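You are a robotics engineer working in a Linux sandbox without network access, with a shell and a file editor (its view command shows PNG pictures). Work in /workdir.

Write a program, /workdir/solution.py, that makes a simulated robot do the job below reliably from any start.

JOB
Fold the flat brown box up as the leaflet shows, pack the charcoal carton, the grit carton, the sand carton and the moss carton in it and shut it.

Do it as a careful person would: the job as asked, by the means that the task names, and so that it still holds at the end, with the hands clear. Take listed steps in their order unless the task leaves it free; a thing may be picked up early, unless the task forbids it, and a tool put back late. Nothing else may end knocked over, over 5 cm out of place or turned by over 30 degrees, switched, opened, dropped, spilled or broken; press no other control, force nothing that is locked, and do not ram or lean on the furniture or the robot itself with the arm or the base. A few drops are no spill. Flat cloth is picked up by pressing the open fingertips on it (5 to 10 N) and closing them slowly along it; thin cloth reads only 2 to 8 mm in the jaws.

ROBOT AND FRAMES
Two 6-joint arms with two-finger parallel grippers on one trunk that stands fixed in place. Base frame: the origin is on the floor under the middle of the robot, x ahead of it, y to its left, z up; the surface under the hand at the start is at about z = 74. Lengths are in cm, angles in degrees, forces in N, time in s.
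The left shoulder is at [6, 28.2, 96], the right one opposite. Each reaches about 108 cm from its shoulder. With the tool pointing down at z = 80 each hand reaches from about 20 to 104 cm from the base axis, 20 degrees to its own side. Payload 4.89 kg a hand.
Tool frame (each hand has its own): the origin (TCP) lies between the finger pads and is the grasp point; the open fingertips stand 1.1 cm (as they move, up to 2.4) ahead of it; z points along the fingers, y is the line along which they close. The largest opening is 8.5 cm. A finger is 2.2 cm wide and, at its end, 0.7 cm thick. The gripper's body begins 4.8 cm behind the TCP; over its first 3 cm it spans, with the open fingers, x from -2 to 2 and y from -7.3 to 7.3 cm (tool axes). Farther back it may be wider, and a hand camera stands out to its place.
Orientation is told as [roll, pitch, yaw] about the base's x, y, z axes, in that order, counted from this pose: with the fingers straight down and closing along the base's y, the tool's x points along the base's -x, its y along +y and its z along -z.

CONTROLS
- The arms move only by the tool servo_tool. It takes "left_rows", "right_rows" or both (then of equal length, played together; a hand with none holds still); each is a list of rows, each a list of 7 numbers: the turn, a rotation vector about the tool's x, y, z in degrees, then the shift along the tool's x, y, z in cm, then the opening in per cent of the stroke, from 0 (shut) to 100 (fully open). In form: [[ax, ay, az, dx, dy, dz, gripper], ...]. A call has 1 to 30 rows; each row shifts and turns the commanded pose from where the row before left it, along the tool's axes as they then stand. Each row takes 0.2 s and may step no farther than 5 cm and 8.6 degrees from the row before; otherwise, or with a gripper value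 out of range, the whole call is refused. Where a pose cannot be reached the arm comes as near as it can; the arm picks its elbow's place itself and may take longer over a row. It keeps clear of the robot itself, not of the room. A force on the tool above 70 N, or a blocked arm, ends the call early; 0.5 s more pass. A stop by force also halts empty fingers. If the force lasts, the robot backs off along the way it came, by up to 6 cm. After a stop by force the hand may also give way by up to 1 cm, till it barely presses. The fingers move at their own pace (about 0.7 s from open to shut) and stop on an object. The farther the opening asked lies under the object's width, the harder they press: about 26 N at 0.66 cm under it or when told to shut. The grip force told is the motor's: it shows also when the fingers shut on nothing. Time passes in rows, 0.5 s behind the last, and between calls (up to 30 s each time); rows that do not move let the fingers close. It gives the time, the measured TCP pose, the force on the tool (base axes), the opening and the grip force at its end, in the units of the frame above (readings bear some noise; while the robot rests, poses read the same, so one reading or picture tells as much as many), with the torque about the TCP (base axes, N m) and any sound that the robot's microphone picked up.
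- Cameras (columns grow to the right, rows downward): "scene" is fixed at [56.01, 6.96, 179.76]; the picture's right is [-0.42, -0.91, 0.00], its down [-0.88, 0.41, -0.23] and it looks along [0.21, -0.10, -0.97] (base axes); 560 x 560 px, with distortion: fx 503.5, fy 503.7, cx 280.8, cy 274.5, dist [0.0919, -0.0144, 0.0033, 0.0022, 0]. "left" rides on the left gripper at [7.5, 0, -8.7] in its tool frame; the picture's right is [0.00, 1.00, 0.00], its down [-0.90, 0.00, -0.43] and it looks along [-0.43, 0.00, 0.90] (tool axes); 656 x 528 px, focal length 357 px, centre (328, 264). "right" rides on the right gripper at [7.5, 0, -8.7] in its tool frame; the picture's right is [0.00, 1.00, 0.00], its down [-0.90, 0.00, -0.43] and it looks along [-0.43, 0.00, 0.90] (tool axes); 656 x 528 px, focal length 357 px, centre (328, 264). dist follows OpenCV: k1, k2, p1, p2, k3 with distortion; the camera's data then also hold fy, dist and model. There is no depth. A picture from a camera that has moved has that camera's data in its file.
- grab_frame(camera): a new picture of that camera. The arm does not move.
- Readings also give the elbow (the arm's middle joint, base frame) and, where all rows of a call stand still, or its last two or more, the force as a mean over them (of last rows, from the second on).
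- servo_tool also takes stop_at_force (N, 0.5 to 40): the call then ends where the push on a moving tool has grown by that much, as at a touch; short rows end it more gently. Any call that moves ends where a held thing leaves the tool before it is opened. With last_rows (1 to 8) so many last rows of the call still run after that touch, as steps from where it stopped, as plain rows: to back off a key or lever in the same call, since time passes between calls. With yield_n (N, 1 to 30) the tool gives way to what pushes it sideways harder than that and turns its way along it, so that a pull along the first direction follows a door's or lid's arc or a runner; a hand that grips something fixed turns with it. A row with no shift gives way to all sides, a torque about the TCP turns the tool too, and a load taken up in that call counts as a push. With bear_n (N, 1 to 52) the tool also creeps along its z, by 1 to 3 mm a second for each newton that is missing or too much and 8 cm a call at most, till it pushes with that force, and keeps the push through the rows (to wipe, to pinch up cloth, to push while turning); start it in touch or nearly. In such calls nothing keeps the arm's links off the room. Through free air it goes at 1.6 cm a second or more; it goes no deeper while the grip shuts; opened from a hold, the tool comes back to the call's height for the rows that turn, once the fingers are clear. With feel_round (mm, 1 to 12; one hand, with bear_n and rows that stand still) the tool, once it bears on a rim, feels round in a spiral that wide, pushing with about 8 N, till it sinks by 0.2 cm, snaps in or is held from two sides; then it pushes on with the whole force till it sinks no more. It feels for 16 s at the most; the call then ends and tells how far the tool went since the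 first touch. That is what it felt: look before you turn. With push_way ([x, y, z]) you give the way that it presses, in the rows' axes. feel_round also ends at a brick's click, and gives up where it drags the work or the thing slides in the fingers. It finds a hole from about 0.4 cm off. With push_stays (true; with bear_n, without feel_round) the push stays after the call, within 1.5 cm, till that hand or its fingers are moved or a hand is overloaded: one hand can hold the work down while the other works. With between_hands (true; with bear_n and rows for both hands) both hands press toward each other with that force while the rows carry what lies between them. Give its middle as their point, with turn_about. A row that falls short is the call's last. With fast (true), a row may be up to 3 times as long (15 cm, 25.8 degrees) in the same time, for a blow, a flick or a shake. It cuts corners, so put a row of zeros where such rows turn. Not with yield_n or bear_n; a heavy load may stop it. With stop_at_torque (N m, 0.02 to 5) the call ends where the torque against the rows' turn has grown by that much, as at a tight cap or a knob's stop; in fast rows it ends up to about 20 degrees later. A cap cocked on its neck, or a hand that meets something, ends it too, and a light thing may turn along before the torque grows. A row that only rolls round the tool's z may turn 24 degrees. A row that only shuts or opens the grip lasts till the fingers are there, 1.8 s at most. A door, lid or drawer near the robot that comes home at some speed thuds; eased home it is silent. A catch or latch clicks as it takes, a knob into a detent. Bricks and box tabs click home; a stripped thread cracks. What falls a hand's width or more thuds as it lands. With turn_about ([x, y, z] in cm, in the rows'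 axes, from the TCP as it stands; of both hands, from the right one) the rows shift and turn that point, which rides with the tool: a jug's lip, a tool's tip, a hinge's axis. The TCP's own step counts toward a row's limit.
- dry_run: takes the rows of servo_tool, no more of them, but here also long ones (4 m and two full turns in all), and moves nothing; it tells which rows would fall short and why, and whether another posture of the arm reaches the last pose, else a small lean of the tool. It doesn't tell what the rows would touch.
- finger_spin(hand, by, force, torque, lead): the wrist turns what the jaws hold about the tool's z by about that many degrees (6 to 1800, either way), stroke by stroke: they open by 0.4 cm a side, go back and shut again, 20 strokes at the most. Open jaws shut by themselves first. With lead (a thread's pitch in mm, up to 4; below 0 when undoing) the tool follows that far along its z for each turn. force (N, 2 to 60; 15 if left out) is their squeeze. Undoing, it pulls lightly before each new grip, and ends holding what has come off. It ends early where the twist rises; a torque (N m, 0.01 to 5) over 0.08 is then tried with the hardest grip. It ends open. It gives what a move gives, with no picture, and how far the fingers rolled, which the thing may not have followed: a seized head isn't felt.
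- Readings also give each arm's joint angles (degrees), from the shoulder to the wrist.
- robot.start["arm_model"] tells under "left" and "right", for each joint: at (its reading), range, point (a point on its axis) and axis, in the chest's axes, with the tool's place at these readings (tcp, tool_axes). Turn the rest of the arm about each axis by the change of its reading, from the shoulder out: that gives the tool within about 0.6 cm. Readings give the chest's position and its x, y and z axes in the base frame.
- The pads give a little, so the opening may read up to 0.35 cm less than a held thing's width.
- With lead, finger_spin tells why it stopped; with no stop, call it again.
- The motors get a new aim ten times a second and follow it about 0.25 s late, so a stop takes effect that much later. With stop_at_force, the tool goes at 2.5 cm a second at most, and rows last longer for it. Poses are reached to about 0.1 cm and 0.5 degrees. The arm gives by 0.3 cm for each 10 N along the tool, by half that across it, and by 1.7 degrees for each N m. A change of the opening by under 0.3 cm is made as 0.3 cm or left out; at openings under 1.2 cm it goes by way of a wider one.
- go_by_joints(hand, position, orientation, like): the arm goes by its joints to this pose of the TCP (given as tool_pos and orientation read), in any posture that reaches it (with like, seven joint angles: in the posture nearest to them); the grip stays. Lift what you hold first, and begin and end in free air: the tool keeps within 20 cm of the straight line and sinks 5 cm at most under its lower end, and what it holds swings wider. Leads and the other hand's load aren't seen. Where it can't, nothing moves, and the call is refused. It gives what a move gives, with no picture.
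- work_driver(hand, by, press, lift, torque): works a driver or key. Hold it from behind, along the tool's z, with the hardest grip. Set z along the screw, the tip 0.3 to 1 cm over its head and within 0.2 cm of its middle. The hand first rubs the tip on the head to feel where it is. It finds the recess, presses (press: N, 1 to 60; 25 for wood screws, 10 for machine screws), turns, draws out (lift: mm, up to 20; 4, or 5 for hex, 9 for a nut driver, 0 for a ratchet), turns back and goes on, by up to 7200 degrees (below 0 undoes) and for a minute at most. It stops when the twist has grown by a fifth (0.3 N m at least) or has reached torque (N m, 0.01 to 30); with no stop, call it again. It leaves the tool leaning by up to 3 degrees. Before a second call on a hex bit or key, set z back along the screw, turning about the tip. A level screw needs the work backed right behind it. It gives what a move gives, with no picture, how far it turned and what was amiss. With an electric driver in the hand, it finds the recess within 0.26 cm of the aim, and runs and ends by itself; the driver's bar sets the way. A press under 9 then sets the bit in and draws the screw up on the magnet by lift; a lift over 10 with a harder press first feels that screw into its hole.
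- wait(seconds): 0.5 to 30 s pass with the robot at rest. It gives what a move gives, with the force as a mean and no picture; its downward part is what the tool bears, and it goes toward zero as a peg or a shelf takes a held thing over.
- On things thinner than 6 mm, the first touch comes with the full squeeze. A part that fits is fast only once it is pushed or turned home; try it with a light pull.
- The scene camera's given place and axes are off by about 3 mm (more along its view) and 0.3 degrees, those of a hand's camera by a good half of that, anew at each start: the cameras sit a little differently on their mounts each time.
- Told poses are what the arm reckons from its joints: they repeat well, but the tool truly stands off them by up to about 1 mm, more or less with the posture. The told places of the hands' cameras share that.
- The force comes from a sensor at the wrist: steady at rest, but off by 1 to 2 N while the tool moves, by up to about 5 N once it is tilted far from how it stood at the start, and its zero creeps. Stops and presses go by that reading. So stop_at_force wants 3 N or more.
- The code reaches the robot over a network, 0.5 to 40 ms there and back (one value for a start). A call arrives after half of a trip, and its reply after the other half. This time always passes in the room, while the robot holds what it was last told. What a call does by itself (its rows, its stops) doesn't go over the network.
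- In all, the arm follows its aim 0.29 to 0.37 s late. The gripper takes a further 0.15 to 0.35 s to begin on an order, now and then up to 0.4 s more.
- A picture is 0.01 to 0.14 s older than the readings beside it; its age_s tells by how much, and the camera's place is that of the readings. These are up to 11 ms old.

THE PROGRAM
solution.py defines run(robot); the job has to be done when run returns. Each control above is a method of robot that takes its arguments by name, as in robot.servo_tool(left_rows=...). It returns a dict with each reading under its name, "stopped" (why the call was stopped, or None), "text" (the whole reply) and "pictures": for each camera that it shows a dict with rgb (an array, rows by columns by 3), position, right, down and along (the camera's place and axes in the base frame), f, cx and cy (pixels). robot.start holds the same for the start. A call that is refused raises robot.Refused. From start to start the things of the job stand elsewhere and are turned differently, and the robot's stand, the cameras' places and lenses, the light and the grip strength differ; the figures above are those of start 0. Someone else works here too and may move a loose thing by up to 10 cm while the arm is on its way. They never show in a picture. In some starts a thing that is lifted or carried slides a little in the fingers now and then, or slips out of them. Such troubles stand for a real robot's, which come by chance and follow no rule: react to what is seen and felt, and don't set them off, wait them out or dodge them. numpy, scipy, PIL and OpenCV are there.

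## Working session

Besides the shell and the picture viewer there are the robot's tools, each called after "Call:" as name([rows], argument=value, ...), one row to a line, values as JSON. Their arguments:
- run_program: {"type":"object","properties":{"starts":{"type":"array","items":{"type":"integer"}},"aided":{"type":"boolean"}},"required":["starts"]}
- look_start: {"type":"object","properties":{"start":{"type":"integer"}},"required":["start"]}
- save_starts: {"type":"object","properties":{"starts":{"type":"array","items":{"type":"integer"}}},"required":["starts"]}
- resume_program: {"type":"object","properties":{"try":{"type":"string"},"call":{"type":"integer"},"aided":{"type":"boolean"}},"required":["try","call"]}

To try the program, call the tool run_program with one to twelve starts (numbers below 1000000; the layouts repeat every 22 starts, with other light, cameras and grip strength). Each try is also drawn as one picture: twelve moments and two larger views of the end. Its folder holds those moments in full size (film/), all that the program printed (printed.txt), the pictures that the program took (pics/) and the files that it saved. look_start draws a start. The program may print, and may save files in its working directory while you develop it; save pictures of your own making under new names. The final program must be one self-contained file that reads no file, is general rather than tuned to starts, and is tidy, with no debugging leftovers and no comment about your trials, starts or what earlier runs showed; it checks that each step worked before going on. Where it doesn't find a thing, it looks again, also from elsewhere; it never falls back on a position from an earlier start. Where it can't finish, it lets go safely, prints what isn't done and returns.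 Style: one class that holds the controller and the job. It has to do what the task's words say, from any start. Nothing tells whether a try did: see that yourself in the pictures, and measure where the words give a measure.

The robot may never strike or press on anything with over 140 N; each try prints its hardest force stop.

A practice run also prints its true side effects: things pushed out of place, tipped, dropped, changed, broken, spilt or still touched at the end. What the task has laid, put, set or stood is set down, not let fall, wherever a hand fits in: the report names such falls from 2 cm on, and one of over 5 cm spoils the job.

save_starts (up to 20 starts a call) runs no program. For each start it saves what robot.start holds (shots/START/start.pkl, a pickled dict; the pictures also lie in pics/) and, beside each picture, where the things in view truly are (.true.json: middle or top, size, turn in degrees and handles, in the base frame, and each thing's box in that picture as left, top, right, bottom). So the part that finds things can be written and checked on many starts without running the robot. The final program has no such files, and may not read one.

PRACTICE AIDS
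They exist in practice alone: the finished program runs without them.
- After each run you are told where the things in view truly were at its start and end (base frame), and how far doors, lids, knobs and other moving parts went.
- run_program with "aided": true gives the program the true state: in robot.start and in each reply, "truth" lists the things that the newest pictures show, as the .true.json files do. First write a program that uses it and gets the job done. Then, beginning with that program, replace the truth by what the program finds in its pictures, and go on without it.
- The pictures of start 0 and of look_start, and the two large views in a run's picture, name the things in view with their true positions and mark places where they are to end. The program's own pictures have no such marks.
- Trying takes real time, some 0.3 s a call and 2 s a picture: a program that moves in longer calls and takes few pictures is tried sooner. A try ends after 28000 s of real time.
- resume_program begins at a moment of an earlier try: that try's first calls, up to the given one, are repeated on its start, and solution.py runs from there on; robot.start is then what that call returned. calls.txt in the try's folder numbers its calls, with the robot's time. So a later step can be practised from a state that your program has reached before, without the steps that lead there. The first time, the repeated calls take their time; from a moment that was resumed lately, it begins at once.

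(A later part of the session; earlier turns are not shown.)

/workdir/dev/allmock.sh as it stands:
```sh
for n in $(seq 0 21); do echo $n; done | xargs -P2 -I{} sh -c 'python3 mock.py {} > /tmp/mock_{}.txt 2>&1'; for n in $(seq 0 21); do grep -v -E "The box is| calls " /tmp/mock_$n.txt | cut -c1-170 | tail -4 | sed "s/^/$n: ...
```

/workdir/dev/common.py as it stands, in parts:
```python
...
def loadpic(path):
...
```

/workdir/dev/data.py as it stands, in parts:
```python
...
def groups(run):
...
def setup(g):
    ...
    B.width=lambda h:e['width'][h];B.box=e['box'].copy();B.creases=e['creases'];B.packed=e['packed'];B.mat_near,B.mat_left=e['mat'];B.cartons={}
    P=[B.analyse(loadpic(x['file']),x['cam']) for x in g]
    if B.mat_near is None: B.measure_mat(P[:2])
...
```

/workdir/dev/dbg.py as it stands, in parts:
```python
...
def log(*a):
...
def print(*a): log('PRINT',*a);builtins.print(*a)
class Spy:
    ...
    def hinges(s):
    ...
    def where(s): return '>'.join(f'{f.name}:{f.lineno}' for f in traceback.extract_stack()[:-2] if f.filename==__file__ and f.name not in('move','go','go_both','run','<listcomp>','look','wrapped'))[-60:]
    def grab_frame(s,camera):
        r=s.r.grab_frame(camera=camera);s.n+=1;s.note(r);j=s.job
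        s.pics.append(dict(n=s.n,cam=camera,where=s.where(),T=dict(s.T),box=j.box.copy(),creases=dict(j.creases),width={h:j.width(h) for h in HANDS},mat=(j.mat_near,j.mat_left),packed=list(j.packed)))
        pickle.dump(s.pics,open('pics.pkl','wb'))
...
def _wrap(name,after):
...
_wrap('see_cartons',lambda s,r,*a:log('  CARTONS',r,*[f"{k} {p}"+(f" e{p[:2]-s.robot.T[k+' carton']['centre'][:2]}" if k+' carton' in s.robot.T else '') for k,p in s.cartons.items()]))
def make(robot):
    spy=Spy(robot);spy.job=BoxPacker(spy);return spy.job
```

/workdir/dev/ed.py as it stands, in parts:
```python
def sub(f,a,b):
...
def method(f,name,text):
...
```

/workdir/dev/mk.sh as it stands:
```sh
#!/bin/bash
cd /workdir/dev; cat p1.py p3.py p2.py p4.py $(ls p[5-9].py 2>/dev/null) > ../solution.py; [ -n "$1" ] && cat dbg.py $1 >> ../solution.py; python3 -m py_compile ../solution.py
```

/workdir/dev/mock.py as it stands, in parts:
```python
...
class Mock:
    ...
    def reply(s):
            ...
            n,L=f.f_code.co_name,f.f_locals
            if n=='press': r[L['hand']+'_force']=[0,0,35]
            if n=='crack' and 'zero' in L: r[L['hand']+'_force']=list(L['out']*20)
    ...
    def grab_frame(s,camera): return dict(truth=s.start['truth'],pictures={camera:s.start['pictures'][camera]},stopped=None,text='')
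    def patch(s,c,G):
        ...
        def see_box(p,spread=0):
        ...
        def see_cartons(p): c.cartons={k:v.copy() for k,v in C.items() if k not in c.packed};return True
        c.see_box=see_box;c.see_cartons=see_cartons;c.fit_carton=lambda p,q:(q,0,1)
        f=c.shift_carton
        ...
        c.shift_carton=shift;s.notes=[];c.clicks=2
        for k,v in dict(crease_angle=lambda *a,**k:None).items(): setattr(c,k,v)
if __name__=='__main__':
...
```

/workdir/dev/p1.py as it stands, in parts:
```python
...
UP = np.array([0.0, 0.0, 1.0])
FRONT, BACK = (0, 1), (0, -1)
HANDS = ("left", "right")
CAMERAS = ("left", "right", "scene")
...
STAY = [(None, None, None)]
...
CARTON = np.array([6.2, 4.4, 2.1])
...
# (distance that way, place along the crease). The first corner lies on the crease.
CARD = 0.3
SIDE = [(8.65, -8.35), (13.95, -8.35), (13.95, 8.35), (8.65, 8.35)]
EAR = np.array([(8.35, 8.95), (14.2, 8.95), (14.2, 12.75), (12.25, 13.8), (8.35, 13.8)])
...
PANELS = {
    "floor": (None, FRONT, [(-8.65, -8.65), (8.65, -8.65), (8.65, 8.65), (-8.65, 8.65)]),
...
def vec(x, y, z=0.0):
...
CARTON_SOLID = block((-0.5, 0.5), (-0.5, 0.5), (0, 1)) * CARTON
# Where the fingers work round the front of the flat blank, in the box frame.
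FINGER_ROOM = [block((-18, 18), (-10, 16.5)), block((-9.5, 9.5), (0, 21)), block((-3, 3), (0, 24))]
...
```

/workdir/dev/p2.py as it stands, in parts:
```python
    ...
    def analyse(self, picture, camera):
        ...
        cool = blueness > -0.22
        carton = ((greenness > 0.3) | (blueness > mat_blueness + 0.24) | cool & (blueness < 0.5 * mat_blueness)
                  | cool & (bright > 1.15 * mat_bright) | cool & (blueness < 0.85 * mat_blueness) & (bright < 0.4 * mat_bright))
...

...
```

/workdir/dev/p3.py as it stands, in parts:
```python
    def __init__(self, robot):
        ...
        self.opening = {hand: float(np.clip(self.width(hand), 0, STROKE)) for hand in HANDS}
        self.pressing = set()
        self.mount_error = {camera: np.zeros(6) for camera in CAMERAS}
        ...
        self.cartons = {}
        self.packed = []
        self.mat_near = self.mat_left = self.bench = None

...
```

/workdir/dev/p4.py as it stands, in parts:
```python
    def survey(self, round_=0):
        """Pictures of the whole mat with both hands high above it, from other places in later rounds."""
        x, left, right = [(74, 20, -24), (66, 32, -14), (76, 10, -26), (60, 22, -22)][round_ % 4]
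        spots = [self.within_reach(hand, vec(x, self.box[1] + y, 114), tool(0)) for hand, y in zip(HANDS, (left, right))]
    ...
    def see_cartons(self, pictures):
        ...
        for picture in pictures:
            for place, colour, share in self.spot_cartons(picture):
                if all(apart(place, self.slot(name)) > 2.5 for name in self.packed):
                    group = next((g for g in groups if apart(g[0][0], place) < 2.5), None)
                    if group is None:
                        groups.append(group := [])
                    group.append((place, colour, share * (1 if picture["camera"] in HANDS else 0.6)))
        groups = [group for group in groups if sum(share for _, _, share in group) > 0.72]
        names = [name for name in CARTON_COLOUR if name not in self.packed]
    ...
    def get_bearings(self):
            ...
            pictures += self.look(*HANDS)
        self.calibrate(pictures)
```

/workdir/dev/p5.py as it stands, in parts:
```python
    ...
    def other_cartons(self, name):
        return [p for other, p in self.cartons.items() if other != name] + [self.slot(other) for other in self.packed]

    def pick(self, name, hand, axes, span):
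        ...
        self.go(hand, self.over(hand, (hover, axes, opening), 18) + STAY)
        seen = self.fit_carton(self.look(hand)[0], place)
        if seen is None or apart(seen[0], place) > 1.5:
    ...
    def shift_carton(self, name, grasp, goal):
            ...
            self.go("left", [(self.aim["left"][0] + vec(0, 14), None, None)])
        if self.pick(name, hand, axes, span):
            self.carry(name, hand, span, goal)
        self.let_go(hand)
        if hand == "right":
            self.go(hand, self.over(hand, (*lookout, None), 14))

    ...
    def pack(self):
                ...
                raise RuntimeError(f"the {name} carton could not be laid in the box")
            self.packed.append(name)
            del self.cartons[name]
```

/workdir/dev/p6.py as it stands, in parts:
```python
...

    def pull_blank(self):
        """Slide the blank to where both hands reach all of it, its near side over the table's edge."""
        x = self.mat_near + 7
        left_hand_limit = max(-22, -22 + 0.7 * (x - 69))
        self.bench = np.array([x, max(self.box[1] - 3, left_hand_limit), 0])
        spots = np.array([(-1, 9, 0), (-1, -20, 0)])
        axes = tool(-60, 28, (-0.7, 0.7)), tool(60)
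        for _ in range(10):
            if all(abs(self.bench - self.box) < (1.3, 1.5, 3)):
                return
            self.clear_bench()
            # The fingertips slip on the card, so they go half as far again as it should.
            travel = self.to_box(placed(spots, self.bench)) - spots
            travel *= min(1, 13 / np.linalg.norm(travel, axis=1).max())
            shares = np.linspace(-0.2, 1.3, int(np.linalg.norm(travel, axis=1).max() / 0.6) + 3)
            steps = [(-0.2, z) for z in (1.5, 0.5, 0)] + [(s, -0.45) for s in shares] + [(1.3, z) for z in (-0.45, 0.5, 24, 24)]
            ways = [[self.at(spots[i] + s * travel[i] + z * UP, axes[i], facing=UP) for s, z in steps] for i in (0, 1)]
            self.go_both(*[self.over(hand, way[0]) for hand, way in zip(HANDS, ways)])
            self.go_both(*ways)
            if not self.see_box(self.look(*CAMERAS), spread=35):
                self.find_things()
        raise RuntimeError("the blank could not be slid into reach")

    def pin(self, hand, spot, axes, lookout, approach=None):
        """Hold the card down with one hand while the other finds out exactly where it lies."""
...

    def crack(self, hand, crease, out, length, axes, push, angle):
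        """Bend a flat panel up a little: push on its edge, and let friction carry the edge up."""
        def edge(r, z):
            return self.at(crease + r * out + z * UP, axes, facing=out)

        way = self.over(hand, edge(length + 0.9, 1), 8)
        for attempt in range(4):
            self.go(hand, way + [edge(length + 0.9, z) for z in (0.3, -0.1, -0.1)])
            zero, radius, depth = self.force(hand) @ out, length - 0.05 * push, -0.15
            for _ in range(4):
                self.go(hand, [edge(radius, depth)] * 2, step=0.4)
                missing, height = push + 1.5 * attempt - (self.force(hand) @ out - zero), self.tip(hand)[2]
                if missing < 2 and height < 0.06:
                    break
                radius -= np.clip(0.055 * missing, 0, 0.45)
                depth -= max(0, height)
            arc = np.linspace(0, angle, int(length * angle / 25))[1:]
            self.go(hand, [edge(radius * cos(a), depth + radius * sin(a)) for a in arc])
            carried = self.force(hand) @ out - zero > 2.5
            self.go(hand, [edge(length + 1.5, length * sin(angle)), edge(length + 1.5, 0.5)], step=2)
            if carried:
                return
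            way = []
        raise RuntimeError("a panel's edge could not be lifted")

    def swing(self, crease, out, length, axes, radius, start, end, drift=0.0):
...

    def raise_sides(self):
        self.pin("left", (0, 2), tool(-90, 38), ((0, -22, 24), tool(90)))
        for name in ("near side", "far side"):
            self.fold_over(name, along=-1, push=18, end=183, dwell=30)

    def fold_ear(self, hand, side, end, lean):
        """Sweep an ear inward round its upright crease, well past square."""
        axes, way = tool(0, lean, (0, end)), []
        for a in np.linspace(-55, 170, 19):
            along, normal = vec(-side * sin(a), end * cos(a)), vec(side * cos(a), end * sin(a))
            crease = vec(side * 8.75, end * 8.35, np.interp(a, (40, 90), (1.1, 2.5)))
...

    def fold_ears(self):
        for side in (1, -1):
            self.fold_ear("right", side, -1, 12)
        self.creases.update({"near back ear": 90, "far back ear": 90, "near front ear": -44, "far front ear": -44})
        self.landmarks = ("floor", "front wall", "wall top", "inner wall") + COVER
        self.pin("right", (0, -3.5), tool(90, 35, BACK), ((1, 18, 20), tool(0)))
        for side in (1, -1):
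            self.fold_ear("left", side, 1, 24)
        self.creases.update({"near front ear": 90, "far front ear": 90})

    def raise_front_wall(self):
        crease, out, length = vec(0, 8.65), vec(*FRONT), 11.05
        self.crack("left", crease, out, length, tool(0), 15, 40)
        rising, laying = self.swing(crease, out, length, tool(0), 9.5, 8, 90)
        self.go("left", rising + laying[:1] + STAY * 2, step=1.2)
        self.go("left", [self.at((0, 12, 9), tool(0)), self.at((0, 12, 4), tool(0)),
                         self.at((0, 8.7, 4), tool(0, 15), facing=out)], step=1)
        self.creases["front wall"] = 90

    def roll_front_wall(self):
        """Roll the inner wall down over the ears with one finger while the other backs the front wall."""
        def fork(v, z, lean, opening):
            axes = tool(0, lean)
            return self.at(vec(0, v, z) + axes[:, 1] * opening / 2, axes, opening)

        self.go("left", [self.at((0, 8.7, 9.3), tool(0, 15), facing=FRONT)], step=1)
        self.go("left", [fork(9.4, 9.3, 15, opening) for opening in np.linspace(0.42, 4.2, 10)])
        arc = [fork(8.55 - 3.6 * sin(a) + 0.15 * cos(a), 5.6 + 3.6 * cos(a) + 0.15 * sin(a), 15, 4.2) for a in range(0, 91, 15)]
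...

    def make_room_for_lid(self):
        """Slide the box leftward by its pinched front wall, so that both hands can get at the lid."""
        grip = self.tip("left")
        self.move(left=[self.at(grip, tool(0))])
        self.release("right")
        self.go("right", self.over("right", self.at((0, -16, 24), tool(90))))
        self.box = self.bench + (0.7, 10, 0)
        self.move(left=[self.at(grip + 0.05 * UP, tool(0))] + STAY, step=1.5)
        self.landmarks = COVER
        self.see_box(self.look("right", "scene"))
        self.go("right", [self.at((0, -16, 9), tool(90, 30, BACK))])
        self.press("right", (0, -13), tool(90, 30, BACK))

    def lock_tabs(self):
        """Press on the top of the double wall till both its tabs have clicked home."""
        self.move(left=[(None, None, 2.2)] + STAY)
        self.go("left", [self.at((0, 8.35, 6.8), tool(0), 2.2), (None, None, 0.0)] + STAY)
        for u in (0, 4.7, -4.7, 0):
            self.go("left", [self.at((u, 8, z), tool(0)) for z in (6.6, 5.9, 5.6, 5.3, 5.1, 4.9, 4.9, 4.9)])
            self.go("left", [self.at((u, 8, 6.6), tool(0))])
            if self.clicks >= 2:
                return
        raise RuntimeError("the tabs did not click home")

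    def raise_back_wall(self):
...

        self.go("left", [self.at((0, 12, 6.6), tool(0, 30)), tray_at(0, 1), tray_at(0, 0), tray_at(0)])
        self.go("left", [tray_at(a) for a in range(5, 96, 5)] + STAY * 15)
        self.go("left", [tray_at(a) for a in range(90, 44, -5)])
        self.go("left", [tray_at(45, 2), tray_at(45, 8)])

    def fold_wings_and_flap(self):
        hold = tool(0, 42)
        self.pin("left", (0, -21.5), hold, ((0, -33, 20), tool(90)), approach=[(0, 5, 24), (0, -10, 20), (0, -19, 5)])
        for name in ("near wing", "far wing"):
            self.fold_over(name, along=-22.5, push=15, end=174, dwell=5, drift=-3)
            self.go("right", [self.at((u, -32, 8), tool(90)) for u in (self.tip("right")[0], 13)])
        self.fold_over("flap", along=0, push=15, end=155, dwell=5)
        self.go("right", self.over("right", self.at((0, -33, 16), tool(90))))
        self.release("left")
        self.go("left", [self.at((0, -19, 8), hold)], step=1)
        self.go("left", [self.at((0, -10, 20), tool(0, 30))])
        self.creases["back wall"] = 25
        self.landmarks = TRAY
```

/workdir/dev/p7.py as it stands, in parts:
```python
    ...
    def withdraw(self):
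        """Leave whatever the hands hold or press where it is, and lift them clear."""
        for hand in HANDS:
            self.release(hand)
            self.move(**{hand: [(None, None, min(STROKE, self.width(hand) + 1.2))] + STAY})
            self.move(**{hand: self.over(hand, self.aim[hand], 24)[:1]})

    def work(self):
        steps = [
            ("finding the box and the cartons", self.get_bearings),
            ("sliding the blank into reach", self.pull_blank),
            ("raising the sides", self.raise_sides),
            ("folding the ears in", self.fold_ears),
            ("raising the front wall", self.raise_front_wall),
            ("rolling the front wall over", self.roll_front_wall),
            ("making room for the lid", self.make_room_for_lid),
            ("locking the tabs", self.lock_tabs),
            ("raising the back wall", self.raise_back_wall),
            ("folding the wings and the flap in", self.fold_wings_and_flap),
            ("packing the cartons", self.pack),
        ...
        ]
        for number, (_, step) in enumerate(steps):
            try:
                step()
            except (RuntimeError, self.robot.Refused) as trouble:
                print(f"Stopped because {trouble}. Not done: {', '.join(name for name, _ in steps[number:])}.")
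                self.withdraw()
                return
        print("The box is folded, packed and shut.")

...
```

```bash
cd /workdir/dev && python3 - <<'E'
from ed import *
import re
# ---- p1
sub('p1.py','''# Where the fingers work''','''# The ways to hold the card down: the hand, its spot and its axes, and from where the other hand looks on.
HOLDS = {
    "floor from the front": ("left", (0, 2), tool(-90, 38), (0, -22, 24), tool(90)),
    "floor from the back": ("right", (0, -3.5), tool(90, 35, BACK), (1, 18, 20), tool(0)),
    "back wall": ("right", (0, -13), tool(90, 30, BACK), (0, 10, 20), tool(0)),
    "lid": ("left", (0, -21.5), tool(0, 42), (0, -33, 20), tool(90)),
}
# Where the fingers work''')
sub('p1.py','CARD = 0.3\n','CARD, FLUTE = 0.3, 0.76\n')
# ---- p3
sub('p3.py','self.pressing = set()','self.pressing = None')
sub('p3.py','self.packed = []','self.packed = {}')
method('p3.py','press','''
    def press(self, hold):
        """Pin the card to the table with the shut fingertips, and keep it so."""
        hand, spot, axes = HOLDS[hold][:3]
        self.go(hand, self.over(hand, self.at((*spot, 2), axes, facing=UP), 17))
        self.go(hand, [self.at((*spot, 0.6), axes, facing=UP)])
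        self.move(**{hand: STAY * 5}, bear_n=35, push_stays=True, push_way=list(map(float, self.aim[hand][1].T @ -UP)))
        self.aim[hand], self.pressing = self.pose(hand), hold
        if self.force(hand)[2] < 20:
            raise RuntimeError(f"the {hand} hand got no hold on the card")
''')
method('p3.py','release','''
    def release(self):
        """End a press. The arm has given under it, so it first has to unbend."""
        if self.pressing:
            hand, self.pressing = HOLDS[self.pressing][0], None
            position, axes = self.aim[hand]
            self.aim[hand] = (position - 1.8 * UP, axes)
            self.move(1.2, **{hand: [(position + 6 * UP, None, None)] + STAY})
            self.aim[hand] = self.pose(hand)
''')
# ---- p2
sub('p2.py','''        carton = ((greenness > 0.3) |''','''        carton = ((greenness > np.where(blueness < -0.7, 0.22, 0.3)) |''')
method('p2.py','fit_carton','''
    def stands(self, picture, name):
        """Whether a folded panel stands square: the flutes of its cut top edge show where they should.

        The flap's edge runs along the flutes, so it is told by the mat that shows where it lay.
        """
        if name == "flap":
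            bed = placed(block(np.arange(-4, 6), (-34.3, -33.8, -33.3)), self.box)
            return self.sample(picture["warmth"], self.project(picture, bed)[0][None]).mean() < -0.3
        solid = self.panels(self.creases)[name]
        start, end = solid[solid[:, 2] > solid[:, 2].max() - 0.01].reshape(2, 2, 3).mean(0)
        length = np.linalg.norm(end - start)
        shifts = block(*[np.arange(-1.4, 1.5, 0.1)] * 2)[..., None] * np.cross(UP, end - start) / length
        along = np.linspace(0, length, int(length / 0.08))
        lines = np.linspace(start + shifts[:, 0], end + shifts[:, 1], len(along), axis=1)
        shade = np.log(20 + self.sample(picture["smooth"][..., 0], self.project(picture, placed(lines, self.box))[0]))
        window = np.hanning(len(along)) / np.hanning(len(along)).sum()
        shade = shade - (shade @ window)[:, None]
        ripple = abs((shade * window) @ np.exp(2j * np.pi * along / FLUTE))
        self.score = (ripple / np.sqrt(shade ** 2 @ window + 0.003)).max()
        return self.score > 0.0

    def hide_packed(self, picture):
        """The picture without the packed cartons, so that their neighbours do not run into them."""
        layer = picture["carton"].copy()
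        for place in self.packed.values():
            pixels, depth = self.project(picture, placed(CARTON_SOLID * 1.07 + CARD * UP, place))
            if depth.min() > 2:
                cv2.fillConvexPoly(layer, np.round(cv2.convexHull(pixels)).astype(np.int32), -1)
        return dict(picture, carton=layer)

    def fit_carton(self, picture, place):
        """A carton's exact place, its colour and the share of its outline that shows; None if none is there."""
        solid = CARTON_SOLID + UP * CARD * self.in_box(place)
        place, agree, share = self.fit([picture], "carton", [solid], place, (1.2, 0.7, 0.4))
        top = placed(block(np.linspace(-2.8, 2.8, 9), np.linspace(-1.9, 1.9, 7), (CARTON[2],)), place)
        pixels = self.project(picture, top)[0][None]
        colours = self.sample(picture["colour"], pixels)[self.sample(picture["carton"], pixels) > 0.5]
        return (place, np.median(colours, 0), share) if agree >= 18 and share > 0.55 and len(colours) > 25 else None
''')
# ---- p4
sub('p4.py','''            for place, colour, share in self.spot_cartons(picture):
                if all(apart(place, self.slot(name)) > 2.5 for name in self.packed):
                    group = next((g for g in groups if apart(g[0][0], place) < 2.5), None)
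                    if group is None:
                        groups.append(group := [])
                    group.append((place, colour, share * (1 if picture["camera"] in HANDS else 0.6)))
''','''            for place, colour, share in self.spot_cartons(self.hide_packed(picture)):
                group = next((g for g in groups if apart(g[0][0], place) < 2.5), None)
                if group is None:
                    groups.append(group := [])
                group.append((place, colour, share * (1 if picture["camera"] in HANDS else 0.6)))
''')
# ---- p5
sub('p5.py','''[p for other, p in self.cartons.items() if other != name] + [self.slot(other) for other in self.packed]''','''[place for other, place in {**self.cartons, **self.packed}.items() if other != name]''')
sub('p5.py','self.fit_carton(self.look(hand)[0], place)','self.fit_carton(self.hide_packed(self.look(hand)[0]), place)')
sub('p5.py','''            self.packed.append(name)
            del self.cartons[name]
''','''            self.packed[name] = self.cartons.pop(name)
''')
method('p5.py','carry','''
    def carry(self, hand, axes, span, place, goal):
        """Take a held carton from a place to a goal, no higher than it has to be, and set it down.

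        Tells whether the fingers may open: the carton is down, or it is no longer in them.
        """
        twist = goal[2] - place[2]
        start, end = self.grasp_position(place, axes, span), self.grasp_position(goal, turn(UP, twist) @ axes, span)
        gate = end
        if self.in_box(goal) and not self.in_box(start):
            gate = end + (vec(0, 11) if hand == "left" else vec(8, 0))
        track = np.vstack([np.linspace(start, gate, int(max(apart(start, gate) / 3, abs(twist) / 8)) + 2),
                           np.linspace(gate, end, 5)[1:]])
        twists = np.minimum(np.arange(len(track)) / (len(track) - 5), 1) * twist
        rises = np.interp(abs(self.to_box(track)[:, :2]).max(1), (14.5, 16), (7, 3.2))
        way = [(self.within_reach(hand, p + rise * UP, turn(UP, by) @ axes), turn(UP, by) @ axes, None)
               for p, rise, by in zip(track, rises, twists)]
        if self.move(**{hand: way}):
            self.move(**{hand: [(end - 0.15 * UP, None, None)]}, step=0.5, stop_at_force=4)
        return self.width(hand) < span - 0.6 or self.pose(hand)[0][2] < end[2] + 1.3
''')
sub('p5.py','''        if self.pick(name, hand, axes, span):
            self.carry(name, hand, span, goal)
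''','''        if self.pick(name, hand, axes, span):
            place = self.cartons[name]
            if not self.carry(hand, self.aim[hand][1], span, place, goal):
                self.carry(hand, self.aim[hand][1], span, goal, place)
''')
# ---- p6
method('p6.py','pull_blank','''
    def pull_blank(self):
        """Slide the blank to where both hands reach all of it, its near side over the table's edge."""
        spots = np.array([(-1, 9, 0), (-1, -20, 0)])
        axes = tool(-60, 28, (-0.7, 0.7)), tool(60)
        for _ in range(8):
            if all(abs(self.bench - self.box) < (1.3, 1.8, 3)):
                return
            self.clear_bench()
            # The fingertips slip on the card, so they go farther than it should. It turns
            # only while it slides, so the way bends to the right by as much as it has to turn.
            travel = self.to_box(placed(spots, self.bench)) - spots
            travel *= min(1.25, 18 / np.linalg.norm(travel, axis=1).max())
            bend = turn(UP, -self.box[2]) @ vec(0, -min(6, 1.5 * max(0, abs(self.box[2]) - 2)))
            shares = np.linspace(0, 1, int(np.hypot(np.linalg.norm(travel, axis=1).max(), 2 * bend[1]) / 0.8) + 3)
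            steps = [(0, z) for z in (1.5, 0.5, 0)] + [(s, -0.5) for s in shares] + [(1, z) for z in (-0.5, 0.5, 24, 24)]
            ways = [[self.at(spots[i] + (s - 0.1) * travel[i] + (1 - abs(2 * s - 1)) * bend + z * UP, axes[i], facing=UP)
                     for s, z in steps] for i in (0, 1)]
            self.go_both(*[self.over(hand, way[0]) for hand, way in zip(HANDS, ways)])
            self.go_both(*ways)
            if not self.see_box(self.look(*CAMERAS), spread=35):
                self.find_things()
        raise RuntimeError("the blank could not be slid into reach")
''')
sub('p4.py','''        self.calibrate(pictures)
''','''        self.calibrate(pictures)
        x = self.mat_near + 7
        left_hand_limit = -22 + 0.7 * max(0, x - 69)
        self.bench = np.array([x, max(self.box[1] - 3, left_hand_limit), 0])
''')
method('p6.py','pin','''
    def pin(self, hold):
        """Hold the card down with one hand while the other finds out exactly where it lies."""
        if self.pressing == hold:
            return
        hand, spot, _, point, view = HOLDS[hold]
        other = HANDS[1 - HANDS.index(hand)]
        self.release()
        self.go(other, self.over(other, self.at(point, view)))
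        self.press(hold)
        if not self.see_box(self.look(other, "scene")) or apart(self.tip(hand), spot) > 1.5:
            raise RuntimeError("the box was not found under the holding hand")

    def inspect(self, hand, v, names):
        """Look from above whether panels that were folded stand as they should."""
        self.go(hand, self.over(hand, self.at((-2, v, 19), tool(0))) + STAY)
        picture = self.look(hand)[0]
        fallen = [name for name in names if not self.stands(picture, name)]
        self.creases.update(dict.fromkeys(fallen, 0))
        if fallen:
            raise RuntimeError(f"the {' and the '.join(fallen)} did not stay up")

    def unfolded(self, names):
        return [name for name in names if self.creases.get(name) != 90]
''')
method('p6.py','crack','''
    def crack(self, hand, crease, out, length, axes, push, angle):
        """Bend a flat panel up a little: push on its edge, and let friction carry the edge up."""
        def edge(r, z):
            return self.at(crease + r * out + z * UP, axes, facing=out)

        way = self.over(hand, edge(length + 0.6, 1), 8)
        for attempt in range(3):
            self.go(hand, way + [edge(length + 0.6, z) for z in (0.3, -0.1, -0.1)])
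            zero, radius, depth = self.force(hand) @ out, length - 0.05 * push, -0.15
            for _ in range(4):
                self.go(hand, [edge(radius, depth)] * 2, step=0.4)
                missing, height = push + 2 * attempt - (self.force(hand) @ out - zero), self.tip(hand)[2]
                if missing < 2 and height < 0.06:
                    break
                radius -= np.clip(0.055 * missing, 0, 0.45)
                depth -= np.clip(height, 0, 0.3)
            arc = np.linspace(0, angle, int(length * angle / 25))[1:]
            self.go(hand, [edge(radius * cos(a), depth + radius * sin(a)) for a in arc])
            carried = self.force(hand) @ out - zero > 2.5
            self.go(hand, [edge(length + 0.6, length * sin(angle)), edge(length + 0.6, 0.5)], step=2)
            if carried or missing > push - 3:
                return
            way = []
''')
method('p6.py','raise_sides','''
    def raise_sides(self):
        sides = ("near side", "far side")
        self.pin("floor from the front")
        for name in self.unfolded(sides):
            self.fold_over(name, along=-1, push=18, end=183, dwell=30)
        self.creases.update({name: -44 for name in PANELS if name.endswith(" ear")})
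        self.landmarks = ("floor", "front wall", "wall top", "inner wall") + COVER
        self.inspect("right", -17, sides)
''')
method('p6.py','fold_ear','''
    def fold_ear(self, hand, name, lean):
        """Sweep an ear inward round its upright crease, well past square."""
        parent, (_, end), _ = PANELS[name]
        side, axes, way = PANELS[parent][1][0], tool(0, lean, (0, end)), []
        for a in np.linspace(-55, 170, 19):
            along, normal = vec(-side * sin(a), end * cos(a)), vec(side * cos(a), end * sin(a))
            crease = vec(side * 8.75, end * 8.35, np.interp(a, (40, 90), (1.1, 2.5)))
            point = crease + np.interp(a, (30, 90), (4.8, 4)) * along + CARD / 2 * normal
            way.append(self.at(point, axes, facing=normal, thick=1.25))
        self.go(hand, self.over(hand, way[0], 8))
        self.go(hand, way + STAY * 5, step=1.3)
        self.go(hand, way[:12:-2] + [(way[14][0] + 6 * UP, None, None)], step=2)
        self.creases[name] = 90
''')
method('p6.py','fold_ears','''
    def fold_ears(self):
        for hold, hand, end, lean, lookout in (("floor from the front", "right", "back", 12, -17),
                                               ("floor from the back", "left", "front", 24, 16)):
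            ears = self.unfolded((f"far {end} ear", f"near {end} ear"))
            if ears:
                self.pin(hold)
                for name in ears:
                    self.fold_ear(hand, name, lean)
                self.inspect(hand, lookout, ears)
''')
method('p6.py','raise_front_wall','''
    def raise_front_wall(self):
        crease, out, length = vec(0, 8.65), vec(*FRONT), 11.05
        self.pin("floor from the back")
        self.crack("left", crease, out, length, tool(0), 19, 40)
        rising, laying = self.swing(crease, out, length, tool(0), 9.5, 8, 90)
        self.go("left", rising + laying[:1] + STAY * 2, step=1.2)
        self.go("left", [self.at((0, 12, 9), tool(0)), self.at((0, 12, 4), tool(0)),
                         self.at((0, 8.7, 4), tool(0, 15), facing=out)] + STAY, step=1)
        if self.force("left") @ out < 2:
            raise RuntimeError("the front wall did not come up")
        self.creases["front wall"] = 90
        self.landmarks = ("floor",) + COVER
''')
sub('p6.py','''        self.go("left", [self.at((0, 8.7, 9.3), tool(0, 15), facing=FRONT)], step=1)
''','''        if not self.pressing:
            self.pin("floor from the back")
            self.go("left", self.over("left", self.at((0, 17, 4), tool(0, 15)), 13))
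        self.go("left", [self.at((0, 8.7, z), tool(0, 15), facing=FRONT) for z in (4, 9.3)], step=1)
''')
method('p6.py','make_room_for_lid','''
    def make_room_for_lid(self):
        """Slide the box leftward by its pinched front wall, so that both hands can get at the lid."""
        if not self.pressing:
            self.go("left", self.over("left", self.at((0, 8.15, 1), tool(0), 3.0)) + [(None, None, 0.0)] + STAY * 4)
        grip = self.tip("left")
        self.move(left=[self.at(grip, tool(0))])
        self.release()
        self.go("right", self.over("right", self.at((0, -16, 24), tool(90))))
        goal = self.box = self.bench + (0.7, 10, 0)
        self.move(left=[self.at(grip + 0.05 * UP, tool(0))] + STAY, step=1.5)
        self.landmarks = COVER
        if not self.see_box(self.look("right", "scene")) or apart(self.box, goal) > 2.5:
            raise RuntimeError("the box did not come along")
        self.press("back wall")
        self.move(left=[(None, None, 2.2)] + STAY)
        self.go("left", [self.at((0, 8.35, 6.8), tool(0), 2.2), (None, None, 0.0)] + STAY)
        self.landmarks = tuple(PANELS)
''')
method('p6.py','lock_tabs','''
    def lock_tabs(self):
        """Press on the top of the double wall till both its tabs have clicked home."""
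        self.pin("back wall")
        for u in (0, 4.7, -4.7, 0):
            self.go("left", [self.at((u, 8, z), tool(0)) for z in (6.6, 5.9, 5.6, 5.3, 5.1, 4.9, 4.9, 4.9)])
            self.go("left", [self.at((u, 8, 6.6), tool(0))])
            if self.clicks >= 2:
                return
        raise RuntimeError("the tabs did not click home")
''')
sub('p6.py','''        self.go("left", [self.at((0, 12, 6.6), tool(0, 30)), tray_at(0, 1), tray_at(0, 0), tray_at(0)])
        self.go("left", [tray_at(a) for a in range(5, 96, 5)] + STAY * 15)
        self.go("left", [tray_at(a) for a in range(90, 44, -5)])
        self.go("left", [tray_at(45, 2), tray_at(45, 8)])
''','''        self.pin("back wall")
        self.go("left", [self.at((0, 12, 6.6), tool(0, 30)), tray_at(0, 1), tray_at(0, 0), tray_at(0)])
        self.go("left", [tray_at(a) for a in range(5, 96, 5)] + STAY * 15)
        stood = self.force("left")[2] > 4
        self.go("left", [tray_at(a) for a in range(90, 44, -5)])
        self.go("left", [tray_at(45, 2), tray_at(45, 8)])
        if not stood:
            raise RuntimeError("the back wall was not creased")
        self.landmarks = COVER
''')
method('p6.py','fold_wings_and_flap','''
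    def fold_wings_and_flap(self):
        self.creases["back wall"], self.landmarks = 0, COVER
        self.pin("lid")
        for name in self.unfolded(("near wing", "far wing")):
            self.fold_over(name, along=-22.5, push=15, end=174, dwell=5, drift=-3)
            self.go("right", [self.at((u, -32, 8), tool(90)) for u in (self.tip("right")[0], 13)])
        for name in self.unfolded(("flap",)):
            self.fold_over(name, along=0, push=15, end=155, dwell=5)
        try:
            self.inspect("right", -35, ("near wing", "far wing", "flap"))
        finally:
            self.release()
            self.go("left", [self.at((0, -10, 20), tool(0, 30))])
            self.creases["back wall"], self.landmarks = 25, TRAY
''')
# ---- p7
sub('p7.py','''        for hand in HANDS:
            self.release(hand)
''','''        self.release()
        for hand in HANDS:
''')
sub('p7.py','''        for number, (_, step) in enumerate(steps):
            try:
                step()
            except (RuntimeError, self.robot.Refused) as trouble:
                print(f"Stopped because {trouble}. Not done: {', '.join(name for name, _ in steps[number:])}.")
                self.withdraw()
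                return
''','''        for number, (_, step) in enumerate(steps):
            if not self.attempt(step):
                print(f"Not done: {', '.join(name for name, _ in steps[number:])}.")
                return
''')
sub('p7.py','''    def work(self):
''','''    def attempt(self, step):
        """Do a step. After a setback, let go, see where things are now and try again."""
        for again in (False, True, True):
            try:
                if again and self.bench is not None:
                    self.find_things()
                    if not self.creases:
                        self.pull_blank()
                    if "front wall" not in self.creases:
                        self.clear_bench()
                step()
                return True
            except (RuntimeError, self.robot.Refused) as setback:
                print(f"Setback: {setback}.")
                self.withdraw()
        return False

    def work(self):
''')
sub('mock.py',"crease_angle=lambda *a,**k:None","stands=lambda *a,**k:True,hide_packed=lambda p:p")
sub('mock.py',"            if n=='press'","            if n=='raise_front_wall' and 'rising' in L: r['left_force']=[0,5,0]\n            if n=='raise_back_wall': r['left_force']=[0,0,10]\n            if n=='press'")
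sub('dbg.py','packed=list(j.packed))','packed=dict(j.packed),mount=dict(j.mount_error),landmarks=j.landmarks)')
sub('dbg.py','def make(robot):',"_wrap('stands',lambda s,r,p,n:log('  STANDS',n,r,round(float(s.score),2)))\ndef make(robot):")
sub('data.py',"P=[B.analyse(loadpic(x['file']),x['cam']) for x in g]","P=[B.analyse(loadpic(x['file']),x['cam']) for x in g];B.landmarks=e.get('landmarks')\n    if 'mount' in e: P=[B.remount(p,e['mount'][p['camera']]) for p in P]")
E
cat > x2.py <<'E'
def _peek(s,r,*a):
    if 'truth' in s.robot.start and s.pressing: s.robot.grab_frame(HOLDS[s.pressing][0]);log('  ==',s.robot.hinges())
for _n in ('raise_front_wall','roll_front_wall','lock_tabs'): _wrap(_n,_peek)
_wrap('inspect',lambda s,r,*a:log('  ==',s.robot.hinges()))
_wrap('calibrate',lambda s,r,*a:log('  CAL',s.box,*s.mount_error.values()))
def run(robot):
    c=make(robot)
    if type(robot).__name__=='Mock': robot.patch(c,globals())
    try: c.work()
    except Exception: print(traceback.format_exc()[-1500:])
E
./mk.sh x2.py && time sh allmock.sh; grep -h " calls " /tmp/mock_*.txt | sort -n | grep -E "^(1|2) "
```

```text
15: call 127 ['left'] gap 42.2 err 0.0 elbow 59 post 2.1 w5 1.00 wall 33 tab 6.6 attempt:1016 pack:735 shift:61 shift_carton:678 pick:642 go:216 
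15: call 128 ['left'] gap 42.9 err 0.0 elbow 61 post 2.1 w5 1.00 wall 33 tab 4.1 attempt:1016 pack:735 shift:61 shift_carton:678 pick:643 
15: call 130 ['left'] gap 11.3 err 0.0 elbow 52 post 2.4 w5 1.00 wall 33 tab 7.3 attempt:1016 pack:735 shift:61 shift_carton:680 carry:664 
18: call 116 ['left', 'right'] gap 1.4 err 0.0 elbow 25 post 28.8 w5 0.98 wall 28 tab 14.4 attempt:1016 pack:736 find_things:564 survey:530 go_both:220 [[74.0, 14.0, 114.0], 
21: call 126 ['left'] gap 20.4 err 0.0 elbow 5 post 12.2 w5 0.84 wall 28 tab 11.0 attempt:1016 pack:735 shift:61 shift_carton:678 pick:635 go:216 
1 calls 162 t 378 ch:l0 gr:l0 sa:l0 mo:r-38L>(86,-6) mo:l-8
2 calls 171 t 401 gr:l0>(67,7) ch:l0 gr:l0 sa:l-34>(85,4) sa:l0 mo:l-14
real	0m47.385s
user	1m30.134s
sys	0m1.505s
```

```bash
cd /workdir/dev && sed -i 's/(74, 20, -24), (66, 32, -14), (76, 10, -26), (60, 22, -22)/(74, 20, -26), (66, 32, -26), (78, 10, -26), (60, 22, -26)/' p4.py && ./mk.sh x2.py
```

```text
(no output)
```

Call:
run_program(starts=[2,4,19,20], aided=true)

```text
start 2: the program ran to its end; ended at 614 s after 326 calls; force stops 0; side effects: none; picture: runs/033_start2/film.png
truly, at the start (base frame, cm): flat brown box middle [75.2, -25.1, 74.1], turned 150.0 degrees; charcoal carton middle [87.4, 7.7, 75.0], turned 85.0 degrees; flat brown box inside top [75.2, -25.2, 74.3], turned 150.0 degrees; grit carton middle [66.8, 1.7, 75.0], turned 25.0 degrees; sand carton middle [98.0, -3.0, 75.0], turned -178.0 degrees; moss carton middle [97.1, 10.1, 75.0], turned -1.0 degrees; flat brown box lid middle [64.2, -44.3, 74.1], turned to -0.0 degrees (shut 90.0, open 0.0); flat brown box left lid wing middle [73.0, -49.7, 74.1], turned to 0.0 degrees (shut 90.0, open 0.0); flat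 brown box back wall middle [69.6, -34.9, 74.1], turned to -0.0 degrees (shut 90.0, open 0.0); flat brown box lid flap middle [59.1, -53.3, 74.1], turned to 0.0 degrees (shut 90.0, open 0.0); flat brown box right lid wing middle [55.2, -39.5, 74.1], turned to 0.0 degrees (shut 90.0, open 0.0); finial middle [68.2, 23.4, 75.4], turned -90.0 degrees; flat brown box left back ear middle [79.5, -40.5, 74.1], turned to 0.0 degrees (shut 90.0, open 0.0); finial middle [72.8, 23.4, 75.4], turned -90.0 degrees; finial middle [68.2, 28.0, 75.4], turned -90.0 degrees; flat brown box right back ear middle [59.8, -29.2, 74.1], turned to 0.0 degrees (shut 90.0, open 0.0)
truly, at the end (base frame, cm): flat brown box middle [70.0, -13.6, 74.1], turned -177.0 degrees; charcoal carton middle [73.4, -17.0, 75.3], turned 92.0 degrees; flat brown box inside top [70.0, -13.7, 74.3], turned -177.0 degrees; grit carton middle [66.8, -17.4, 75.3], turned 92.0 degrees; sand carton middle [73.1, -10.0, 75.3], turned -87.0 degrees; moss carton middle [66.5, -10.1, 75.3], turned -87.0 degrees; flat brown box lid flap middle [71.3, -41.6, 84.5], turned to 83.2 degrees (shut 90.0, open 0.0); flat brown box left lid wing middle [79.1, -33.8, 81.4], turned to 91.3 degrees (shut 90.0, open 0.0); flat brown box right lid wing middle [62.8, -34.6, 81.4], turned to 90.7 degrees (shut 90.0, open 0.0); flat brown box lid middle [70.9, -34.6, 79.3], turned to -0.7 degrees (shut 90.0, open 0.0); flat brown box wall top middle [69.6, -5.2, 79.5], turned to 81.2 degrees (shut 90.0, open 0.0); flat brown box front wall middle [69.6, -4.9, 76.8], turned to 89.5 degrees (shut 90.0, open 0.0); flat brown box inner wall middle [69.6, -5.6, 76.9], turned to 97.9 degrees (shut 90.0, open 0.0); corner post middle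 [81.8, 26.5, 81.9], turned -90.0 degrees; flat brown box right front ear middle [63.9, -5.5, 76.8], turned to 89.6 degrees (shut 90.0, open 0.0); corner post middle [86.4, 26.5, 81.9], turned -90.0 degrees
truly, parts that move: flat brown box lid turns from 90 (shut) to 0 (open) degrees: -0 at the start, -1.9 to 4.1 on the way, -0.7 at the end; flat brown box left lid wing turns from 90 (shut) to 0 (open) degrees: 0 at the start, 0 to 170.2 on the way, 91.3 at the end; flat brown box back wall turns from 90 (shut) to 0 (open) degrees: -0 at the start, -0.6 to 90.7 on the way, 23.1 at the end; flat brown box lid flap turns from 90 (shut) to 0 (open) degrees: 0 at the start, 0 to 154.7 on the way, 83.2 at the end; flat brown box right lid wing turns from 90 (shut) to 0 (open) degrees: 0 at the start, 0 to 168.7 on the way, 90.7 at the end; flat brown box left back ear turns from 90 (shut) to 0 (open) degrees: 0 at the start, -78.8 to 164.5 on the way, 87.5 at the end; flat brown box right back ear turns from 90 (shut) to 0 (open) degrees: 0 at the start, -78.8 to 167 on the way, 88.5 at the end; flat brown box left side turns from 90 (shut) to 0 (open) degrees: -0 at the start, -0 to 161.2 on the way, 90.5 at the end
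Setback: the front wall did not come up.
Setback: the box was not found under the holding hand.
Setback: the box was not found under the holding hand.
The box is folded, packed and shut.

start 4: the program ran to its end; ended at 321 s after 153 calls; force stops 0; side effects: none; picture: runs/033_start4/film.png
truly, at the start (base frame, cm): flat brown box middle [82.4, -21.9, 74.2], turned -160.0 degrees; charcoal carton middle [79.7, 8.8, 75.0], turned -121.0 degrees; flat brown box inside top [82.5, -22.0, 74.3], turned -160.0 degrees; grit carton middle [90.8, 4.3, 75.0], turned -106.0 degrees; sand carton middle [90.4, 20.4, 75.0], turned -145.0 degrees; moss carton middle [99.8, 6.5, 75.0], turned 72.0 degrees; finial middle [73.2, 28.4, 75.4], turned -90.0 degrees; finial middle [73.2, 33.0, 75.4], turned -90.0 degrees; finial middle [77.8, 28.4, 75.4], turned -90.0 degrees; finial middle [77.8, 33.0, 75.4], turned -90.0 degrees; corner post middle [86.8, 31.5, 81.9], turned -90.0 degrees; corner post middle [91.4, 31.5, 81.9], turned -90.0 degrees; flat brown box right front ear middle [68.0, -15.1, 74.2], turned to 0.0 degrees (shut 90.0, open 0.0); flat brown box right side middle [71.8, -25.7, 74.2], turned to -0.0 degrees (shut 90.0, open 0.0); top frame middle [77.2, 47.2, 74.5], turned -90.0 degrees; corner post middle [96.0, 31.5, 81.9], turned -90.0 degrees
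truly, at the end (base frame, cm): flat brown box middle [74.6, -19.8, 74.1], turned 180.0 degrees; charcoal carton middle [79.7, 8.8, 75.0], turned -121.0 degrees; flat brown box inside top [74.6, -19.9, 74.3], turned 180.0 degrees; grit carton middle [90.8, 4.3, 75.0], turned -106.0 degrees; sand carton middle [90.4, 20.4, 75.0], turned -145.0 degrees; moss carton middle [99.8, 6.5, 75.0], turned 72.0 degrees; flat brown box left back ear middle [80.6, -28.2, 77.1], turned to 88.7 degrees (shut 90.0, open 0.0); flat brown box left front ear middle [80.7, -11.4, 77.1], turned to 89.1 degrees (shut 90.0, open 0.0); flat brown box left side middle [83.6, -19.8, 76.8], turned to 83.0 degrees (shut 90.0, open 0.0); flat brown box front wall middle [74.7, -8.4, 74.2], turned to 0.0 degrees (shut 90.0, open 0.0); flat brown box wall top middle [74.7, -5.4, 74.2], turned to 6.1 degrees (shut 90.0, open 0.0); flat brown box back wall middle [74.5, -31.1, 74.2], turned to 0.0 degrees (shut 90.0, open 0.0); flat brown box inner wall middle [74.7, -2.5, 74.5], turned to -0.9 degrees (shut 90.0, open 0.0); flat brown box right side middle [63.3, -19.7, 74.7], turned to 12.1 degrees (shut 90.0, open 0.0); flat brown box right front ear middle [63.4, -8.4, 74.7], turned to -0.5 degrees (shut 90.0, open 0.0); flat brown box right lid wing middle [64.1, -42.1, 74.2], turned to 0.3 degrees (shut 90.0, open 0.0)
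truly, parts that move: flat brown box right front ear turns from 90 (shut) to 0 (open) degrees: 0 at the start, -0.7 to 0.1 on the way, -0.5 at the end; flat brown box right side turns from 90 (shut) to 0 (open) degrees: -0 at the start, -0.3 to 41 on the way, 12.1 at the end; flat brown box right back ear turns from 90 (shut) to 0 (open) degrees: -0 at the start, -0.7 to 0.1 on the way, -0.3 at the end; flat brown box right lid wing turns from 90 (shut) to 0 (open) degrees: -0 at the start, -0 to 0.4 on the way, 0.3 at the end; flat brown box back wall turns from 90 (shut) to 0 (open) degrees: -0.1 at the start, -0.1 to 0.4 on the way, 0 at the end; flat brown box inner wall turns from 90 (shut) to 0 (open) degrees: 0 at the start, -1.6 to 0.1 on the way, -0.9 at the end; flat brown box lid turns from 90 (shut) to 0 (open) degrees: 0.1 at the start, -0.2 to 0.1 on the way, -0 at the end; flat brown box wall top turns from 90 (shut) to 0 (open) degrees: -0 at the start, -0 to 6.2 on the way, 6.1 at the end
Setback: the front wall did not come up.
Setback: the front wall did not come up.
Setback: the front wall did not come up.
Not done: raising the front wall, rolling the front wall over, making room for the lid, locking the tabs, raising the back wall, folding the wings and the flap in, packing the cartons, shutting the lid.

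start 19: the program ran to its end; ended at 27 s after 25 calls; force stops 0; side effects: none; picture: runs/033_start19/film.png
truly, at the start (base frame, cm): flat brown box middle [84.6, -5.8, 74.2], turned 158.0 degrees; charcoal carton middle [64.1, 4.2, 75.0], turned 83.0 degrees; flat brown box inside top [84.6, -6.0, 74.3], turned 158.0 degrees; grit carton middle [76.2, 22.7, 75.0], turned -15.0 degrees; sand carton middle [93.7, 24.8, 75.0], turned 40.0 degrees; moss carton middle [66.7, 25.7, 75.0], turned -156.0 degrees; flat brown box right lid wing middle [66.9, -22.9, 74.1], turned to -0.0 degrees (shut 90.0, open 0.0); flat brown box lid middle [76.5, -26.4, 74.1], turned to 0.1 degrees (shut 90.0, open 0.0); flat brown box lid flap middle [72.7, -36.0, 74.1], turned to -0.0 degrees (shut 90.0, open 0.0); flat brown box right back ear middle [70.0, -12.1, 74.2], turned to -0.0 degrees (shut 90.0, open 0.0); flat brown box back wall middle [80.5, -16.3, 74.2], turned to -0.1 degrees (shut 90.0, open 0.0); flat brown box left lid wing middle [86.0, -30.5, 74.1], turned to -0.0 degrees (shut 90.0, open 0.0); finial middle [68.2, 43.4, 75.4], turned -90.0 degrees; finial middle [72.8, 43.4, 75.4], turned -90.0 degrees; finial middle [68.2, 48.0, 75.4], turned -90.0 degrees; flat brown box left back ear middle [91.0, -20.4, 74.2], turned to -0.0 degrees (shut 90.0, open 0.0)
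truly, at the end (base frame, cm): flat brown box middle [84.6, -5.8, 74.2], turned 158.0 degrees; charcoal carton middle [64.1, 4.2, 75.0], turned 83.0 degrees; flat brown box inside top [84.6, -6.0, 74.3], turned 158.0 degrees; grit carton middle [76.2, 22.7, 75.0], turned -15.0 degrees; sand carton middle [93.7, 24.8, 75.0], turned 40.0 degrees; moss carton middle [66.7, 25.7, 75.0], turned -156.0 degrees; flat brown box right front ear middle [78.3, 8.8, 74.2], turned to 0.0 degrees (shut 90.0, open 0.0); flat brown box right side middle [74.1, -1.7, 74.2], turned to -0.0 degrees (shut 90.0, open 0.0); flat brown box lid middle [76.5, -26.4, 74.1], turned to 0.1 degrees (shut 90.0, open 0.0); flat brown box right lid wing middle [66.9, -22.9, 74.1], turned to -0.0 degrees (shut 90.0, open 0.0); flat brown box lid flap middle [72.7, -36.0, 74.1], turned to -0.0 degrees (shut 90.0, open 0.0); flat brown box back wall middle [80.5, -16.3, 74.2], turned to -0.1 degrees (shut 90.0, open 0.0); flat brown box right back ear middle [70.0, -12.1, 74.2], turned to -0.0 degrees (shut 90.0, open 0.0); flat brown box left lid wing middle [86.0, -30.5, 74.1], turned to -0.0 degrees (shut 90.0, open 0.0); flat brown box front wall middle [88.8, 4.7, 74.2], turned to 0.0 degrees (shut 90.0, open 0.0); flat brown box wall top middle [89.9, 7.5, 74.2], turned to -0.0 degrees (shut 90.0, open 0.0)
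truly, parts that move: flat brown box right lid wing turns from 90 (shut) to 0 (open) degrees: -0 at the start, -0 to -0 on the way, -0 at the end; flat brown box lid turns from 90 (shut) to 0 (open) degrees: 0.1 at the start, 0.1 to 0.1 on the way, 0.1 at the end; flat brown box lid flap turns from 90 (shut) to 0 (open) degrees: -0 at the start, -0 to -0 on the way, -0 at the end; flat brown box right back ear turns from 90 (shut) to 0 (open) degrees: -0 at the start, -0 to -0 on the way, -0 at the end; flat brown box back wall turns from 90 (shut) to 0 (open) degrees: -0.1 at the start, -0.1 to -0.1 on the way, -0.1 at the end; flat brown box left lid wing turns from 90 (shut) to 0 (open) degrees: -0 at the start, -0 to -0 on the way, -0 at the end; flat brown box left back ear turns from 90 (shut) to 0 (open) degrees: -0 at the start, -0 to -0 on the way, -0 at the end; flat brown box right front ear turns from 90 (shut) to 0 (open) degrees: 0 at the start, 0 to 0 on the way, 0 at the end
Setback: the left hand was held up (out of reach).
Setback: the hands were held up (out of reach).
Setback: the hands were held up (out of reach).
Not done: sliding the blank into reach, raising the sides, folding the ears in, raising the front wall, rolling the front wall over, making room for the lid, locking the tabs, raising the back wall, folding the wings and the flap in, packing the cartons, shutting the lid.

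start 20: the program ran to its end; ended at 359 s after 186 calls; force stops 0; side effects: none; picture: runs/033_start20/film.png
truly, at the start (base frame, cm): flat brown box middle [75.9, -30.9, 74.2], turned -177.0 degrees; charcoal carton middle [63.8, -2.9, 75.0], turned -47.0 degrees; flat brown box inside top [75.9, -31.1, 74.3], turned -177.0 degrees; grit carton middle [82.0, 2.3, 75.0], turned 167.0 degrees; sand carton middle [72.8, 3.1, 75.0], turned 132.0 degrees; moss carton middle [91.8, 7.9, 75.0], turned -104.0 degrees; flat brown box right side middle [64.6, -31.6, 74.2], turned to -0.0 degrees (shut 90.0, open 0.0); flat brown box right back ear middle [65.2, -42.8, 74.2], turned to -0.0 degrees (shut 90.0, open 0.0); finial middle [68.2, 23.4, 75.4], turned -90.0 degrees; flat brown box right front ear middle [63.9, -20.3, 74.2], turned to 0.0 degrees (shut 90.0, open 0.0); finial middle [68.2, 28.0, 75.4], turned -90.0 degrees; flat brown box right lid wing middle [66.9, -54.0, 74.1], turned to -0.0 degrees (shut 90.0, open 0.0); flat brown box back wall middle [76.5, -42.2, 74.2], turned to -0.1 degrees (shut 90.0, open 0.0); finial middle [72.8, 23.4, 75.4], turned -90.0 degrees; finial middle [72.8, 28.0, 75.4], turned -90.0 degrees; corner post middle [81.8, 26.5, 81.9], turned -90.0 degrees
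truly, at the end (base frame, cm): flat brown box middle [70.4, -23.4, 74.1], turned 180.0 degrees; charcoal carton middle [65.6, 11.7, 75.0], turned -46.0 degrees; flat brown box inside top [70.4, -23.5, 74.3], turned 180.0 degrees; grit carton middle [82.0, 2.3, 75.0], turned 167.0 degrees; sand carton middle [73.5, 6.8, 75.0], turned 130.0 degrees; moss carton middle [91.8, 7.9, 75.0], turned -104.0 degrees; flat brown box right front ear middle [64.5, -14.9, 77.1], turned to 88.5 degrees (shut 90.0, open 0.0); flat brown box left front ear middle [76.5, -15.0, 77.1], turned to 88.9 degrees (shut 90.0, open 0.0); flat brown box left back ear middle [76.4, -31.8, 77.1], turned to 87.9 degrees (shut 90.0, open 0.0); flat brown box right side middle [61.5, -23.3, 76.8], turned to 84.3 degrees (shut 90.0, open 0.0); flat brown box left side middle [79.4, -23.4, 76.8], turned to 83.6 degrees (shut 90.0, open 0.0); flat brown box front wall middle [70.5, -12.0, 74.2], turned to 0.2 degrees (shut 90.0, open 0.0); flat brown box wall top middle [70.5, -9.1, 74.2], turned to 7.3 degrees (shut 90.0, open 0.0); flat brown box inner wall middle [70.5, -6.1, 74.5], turned to -0.9 degrees (shut 90.0, open 0.0); flat brown box back wall middle [70.4, -34.7, 74.1], turned to 0.0 degrees (shut 90.0, open 0.0); flat brown box lid middle [70.3, -45.5, 74.1], turned to -0.0 degrees (shut 90.0, open 0.0)
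truly, parts that move: flat brown box right side turns from 90 (shut) to 0 (open) degrees: -0 at the start, -0.2 to 161.6 on the way, 84.3 at the end; flat brown box right back ear turns from 90 (shut) to 0 (open) degrees: -0 at the start, -78.9 to 166 on the way, 88.9 at the end; flat brown box right front ear turns from 90 (shut) to 0 (open) degrees: 0 at the start, -78.9 to 164.9 on the way, 88.5 at the end; flat brown box right lid wing turns from 90 (shut) to 0 (open) degrees: -0 at the start, -0 to 0.4 on the way, 0.4 at the end; flat brown box back wall turns from 90 (shut) to 0 (open) degrees: -0.1 at the start, -0.1 to 0.4 on the way, 0 at the end; flat brown box left side turns from 90 (shut) to 0 (open) degrees: -0 at the start, -0 to 161.1 on the way, 83.6 at the end; flat brown box left back ear turns from 90 (shut) to 0 (open) degrees: -0 at the start, -78.8 to 165.1 on the way, 87.9 at the end; flat brown box inner wall turns from 90 (shut) to 0 (open) degrees: 0 at the start, -1.6 to 0.1 on the way, -0.9 at the end
Setback: the front wall did not come up.
Setback: the front wall did not come up.
Setback: the front wall did not come up.
Not done: raising the front wall, rolling the front wall over, making room for the lid, locking the tabs, raising the back wall, folding the wings and the flap in, packing the cartons, shutting the lid.
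```

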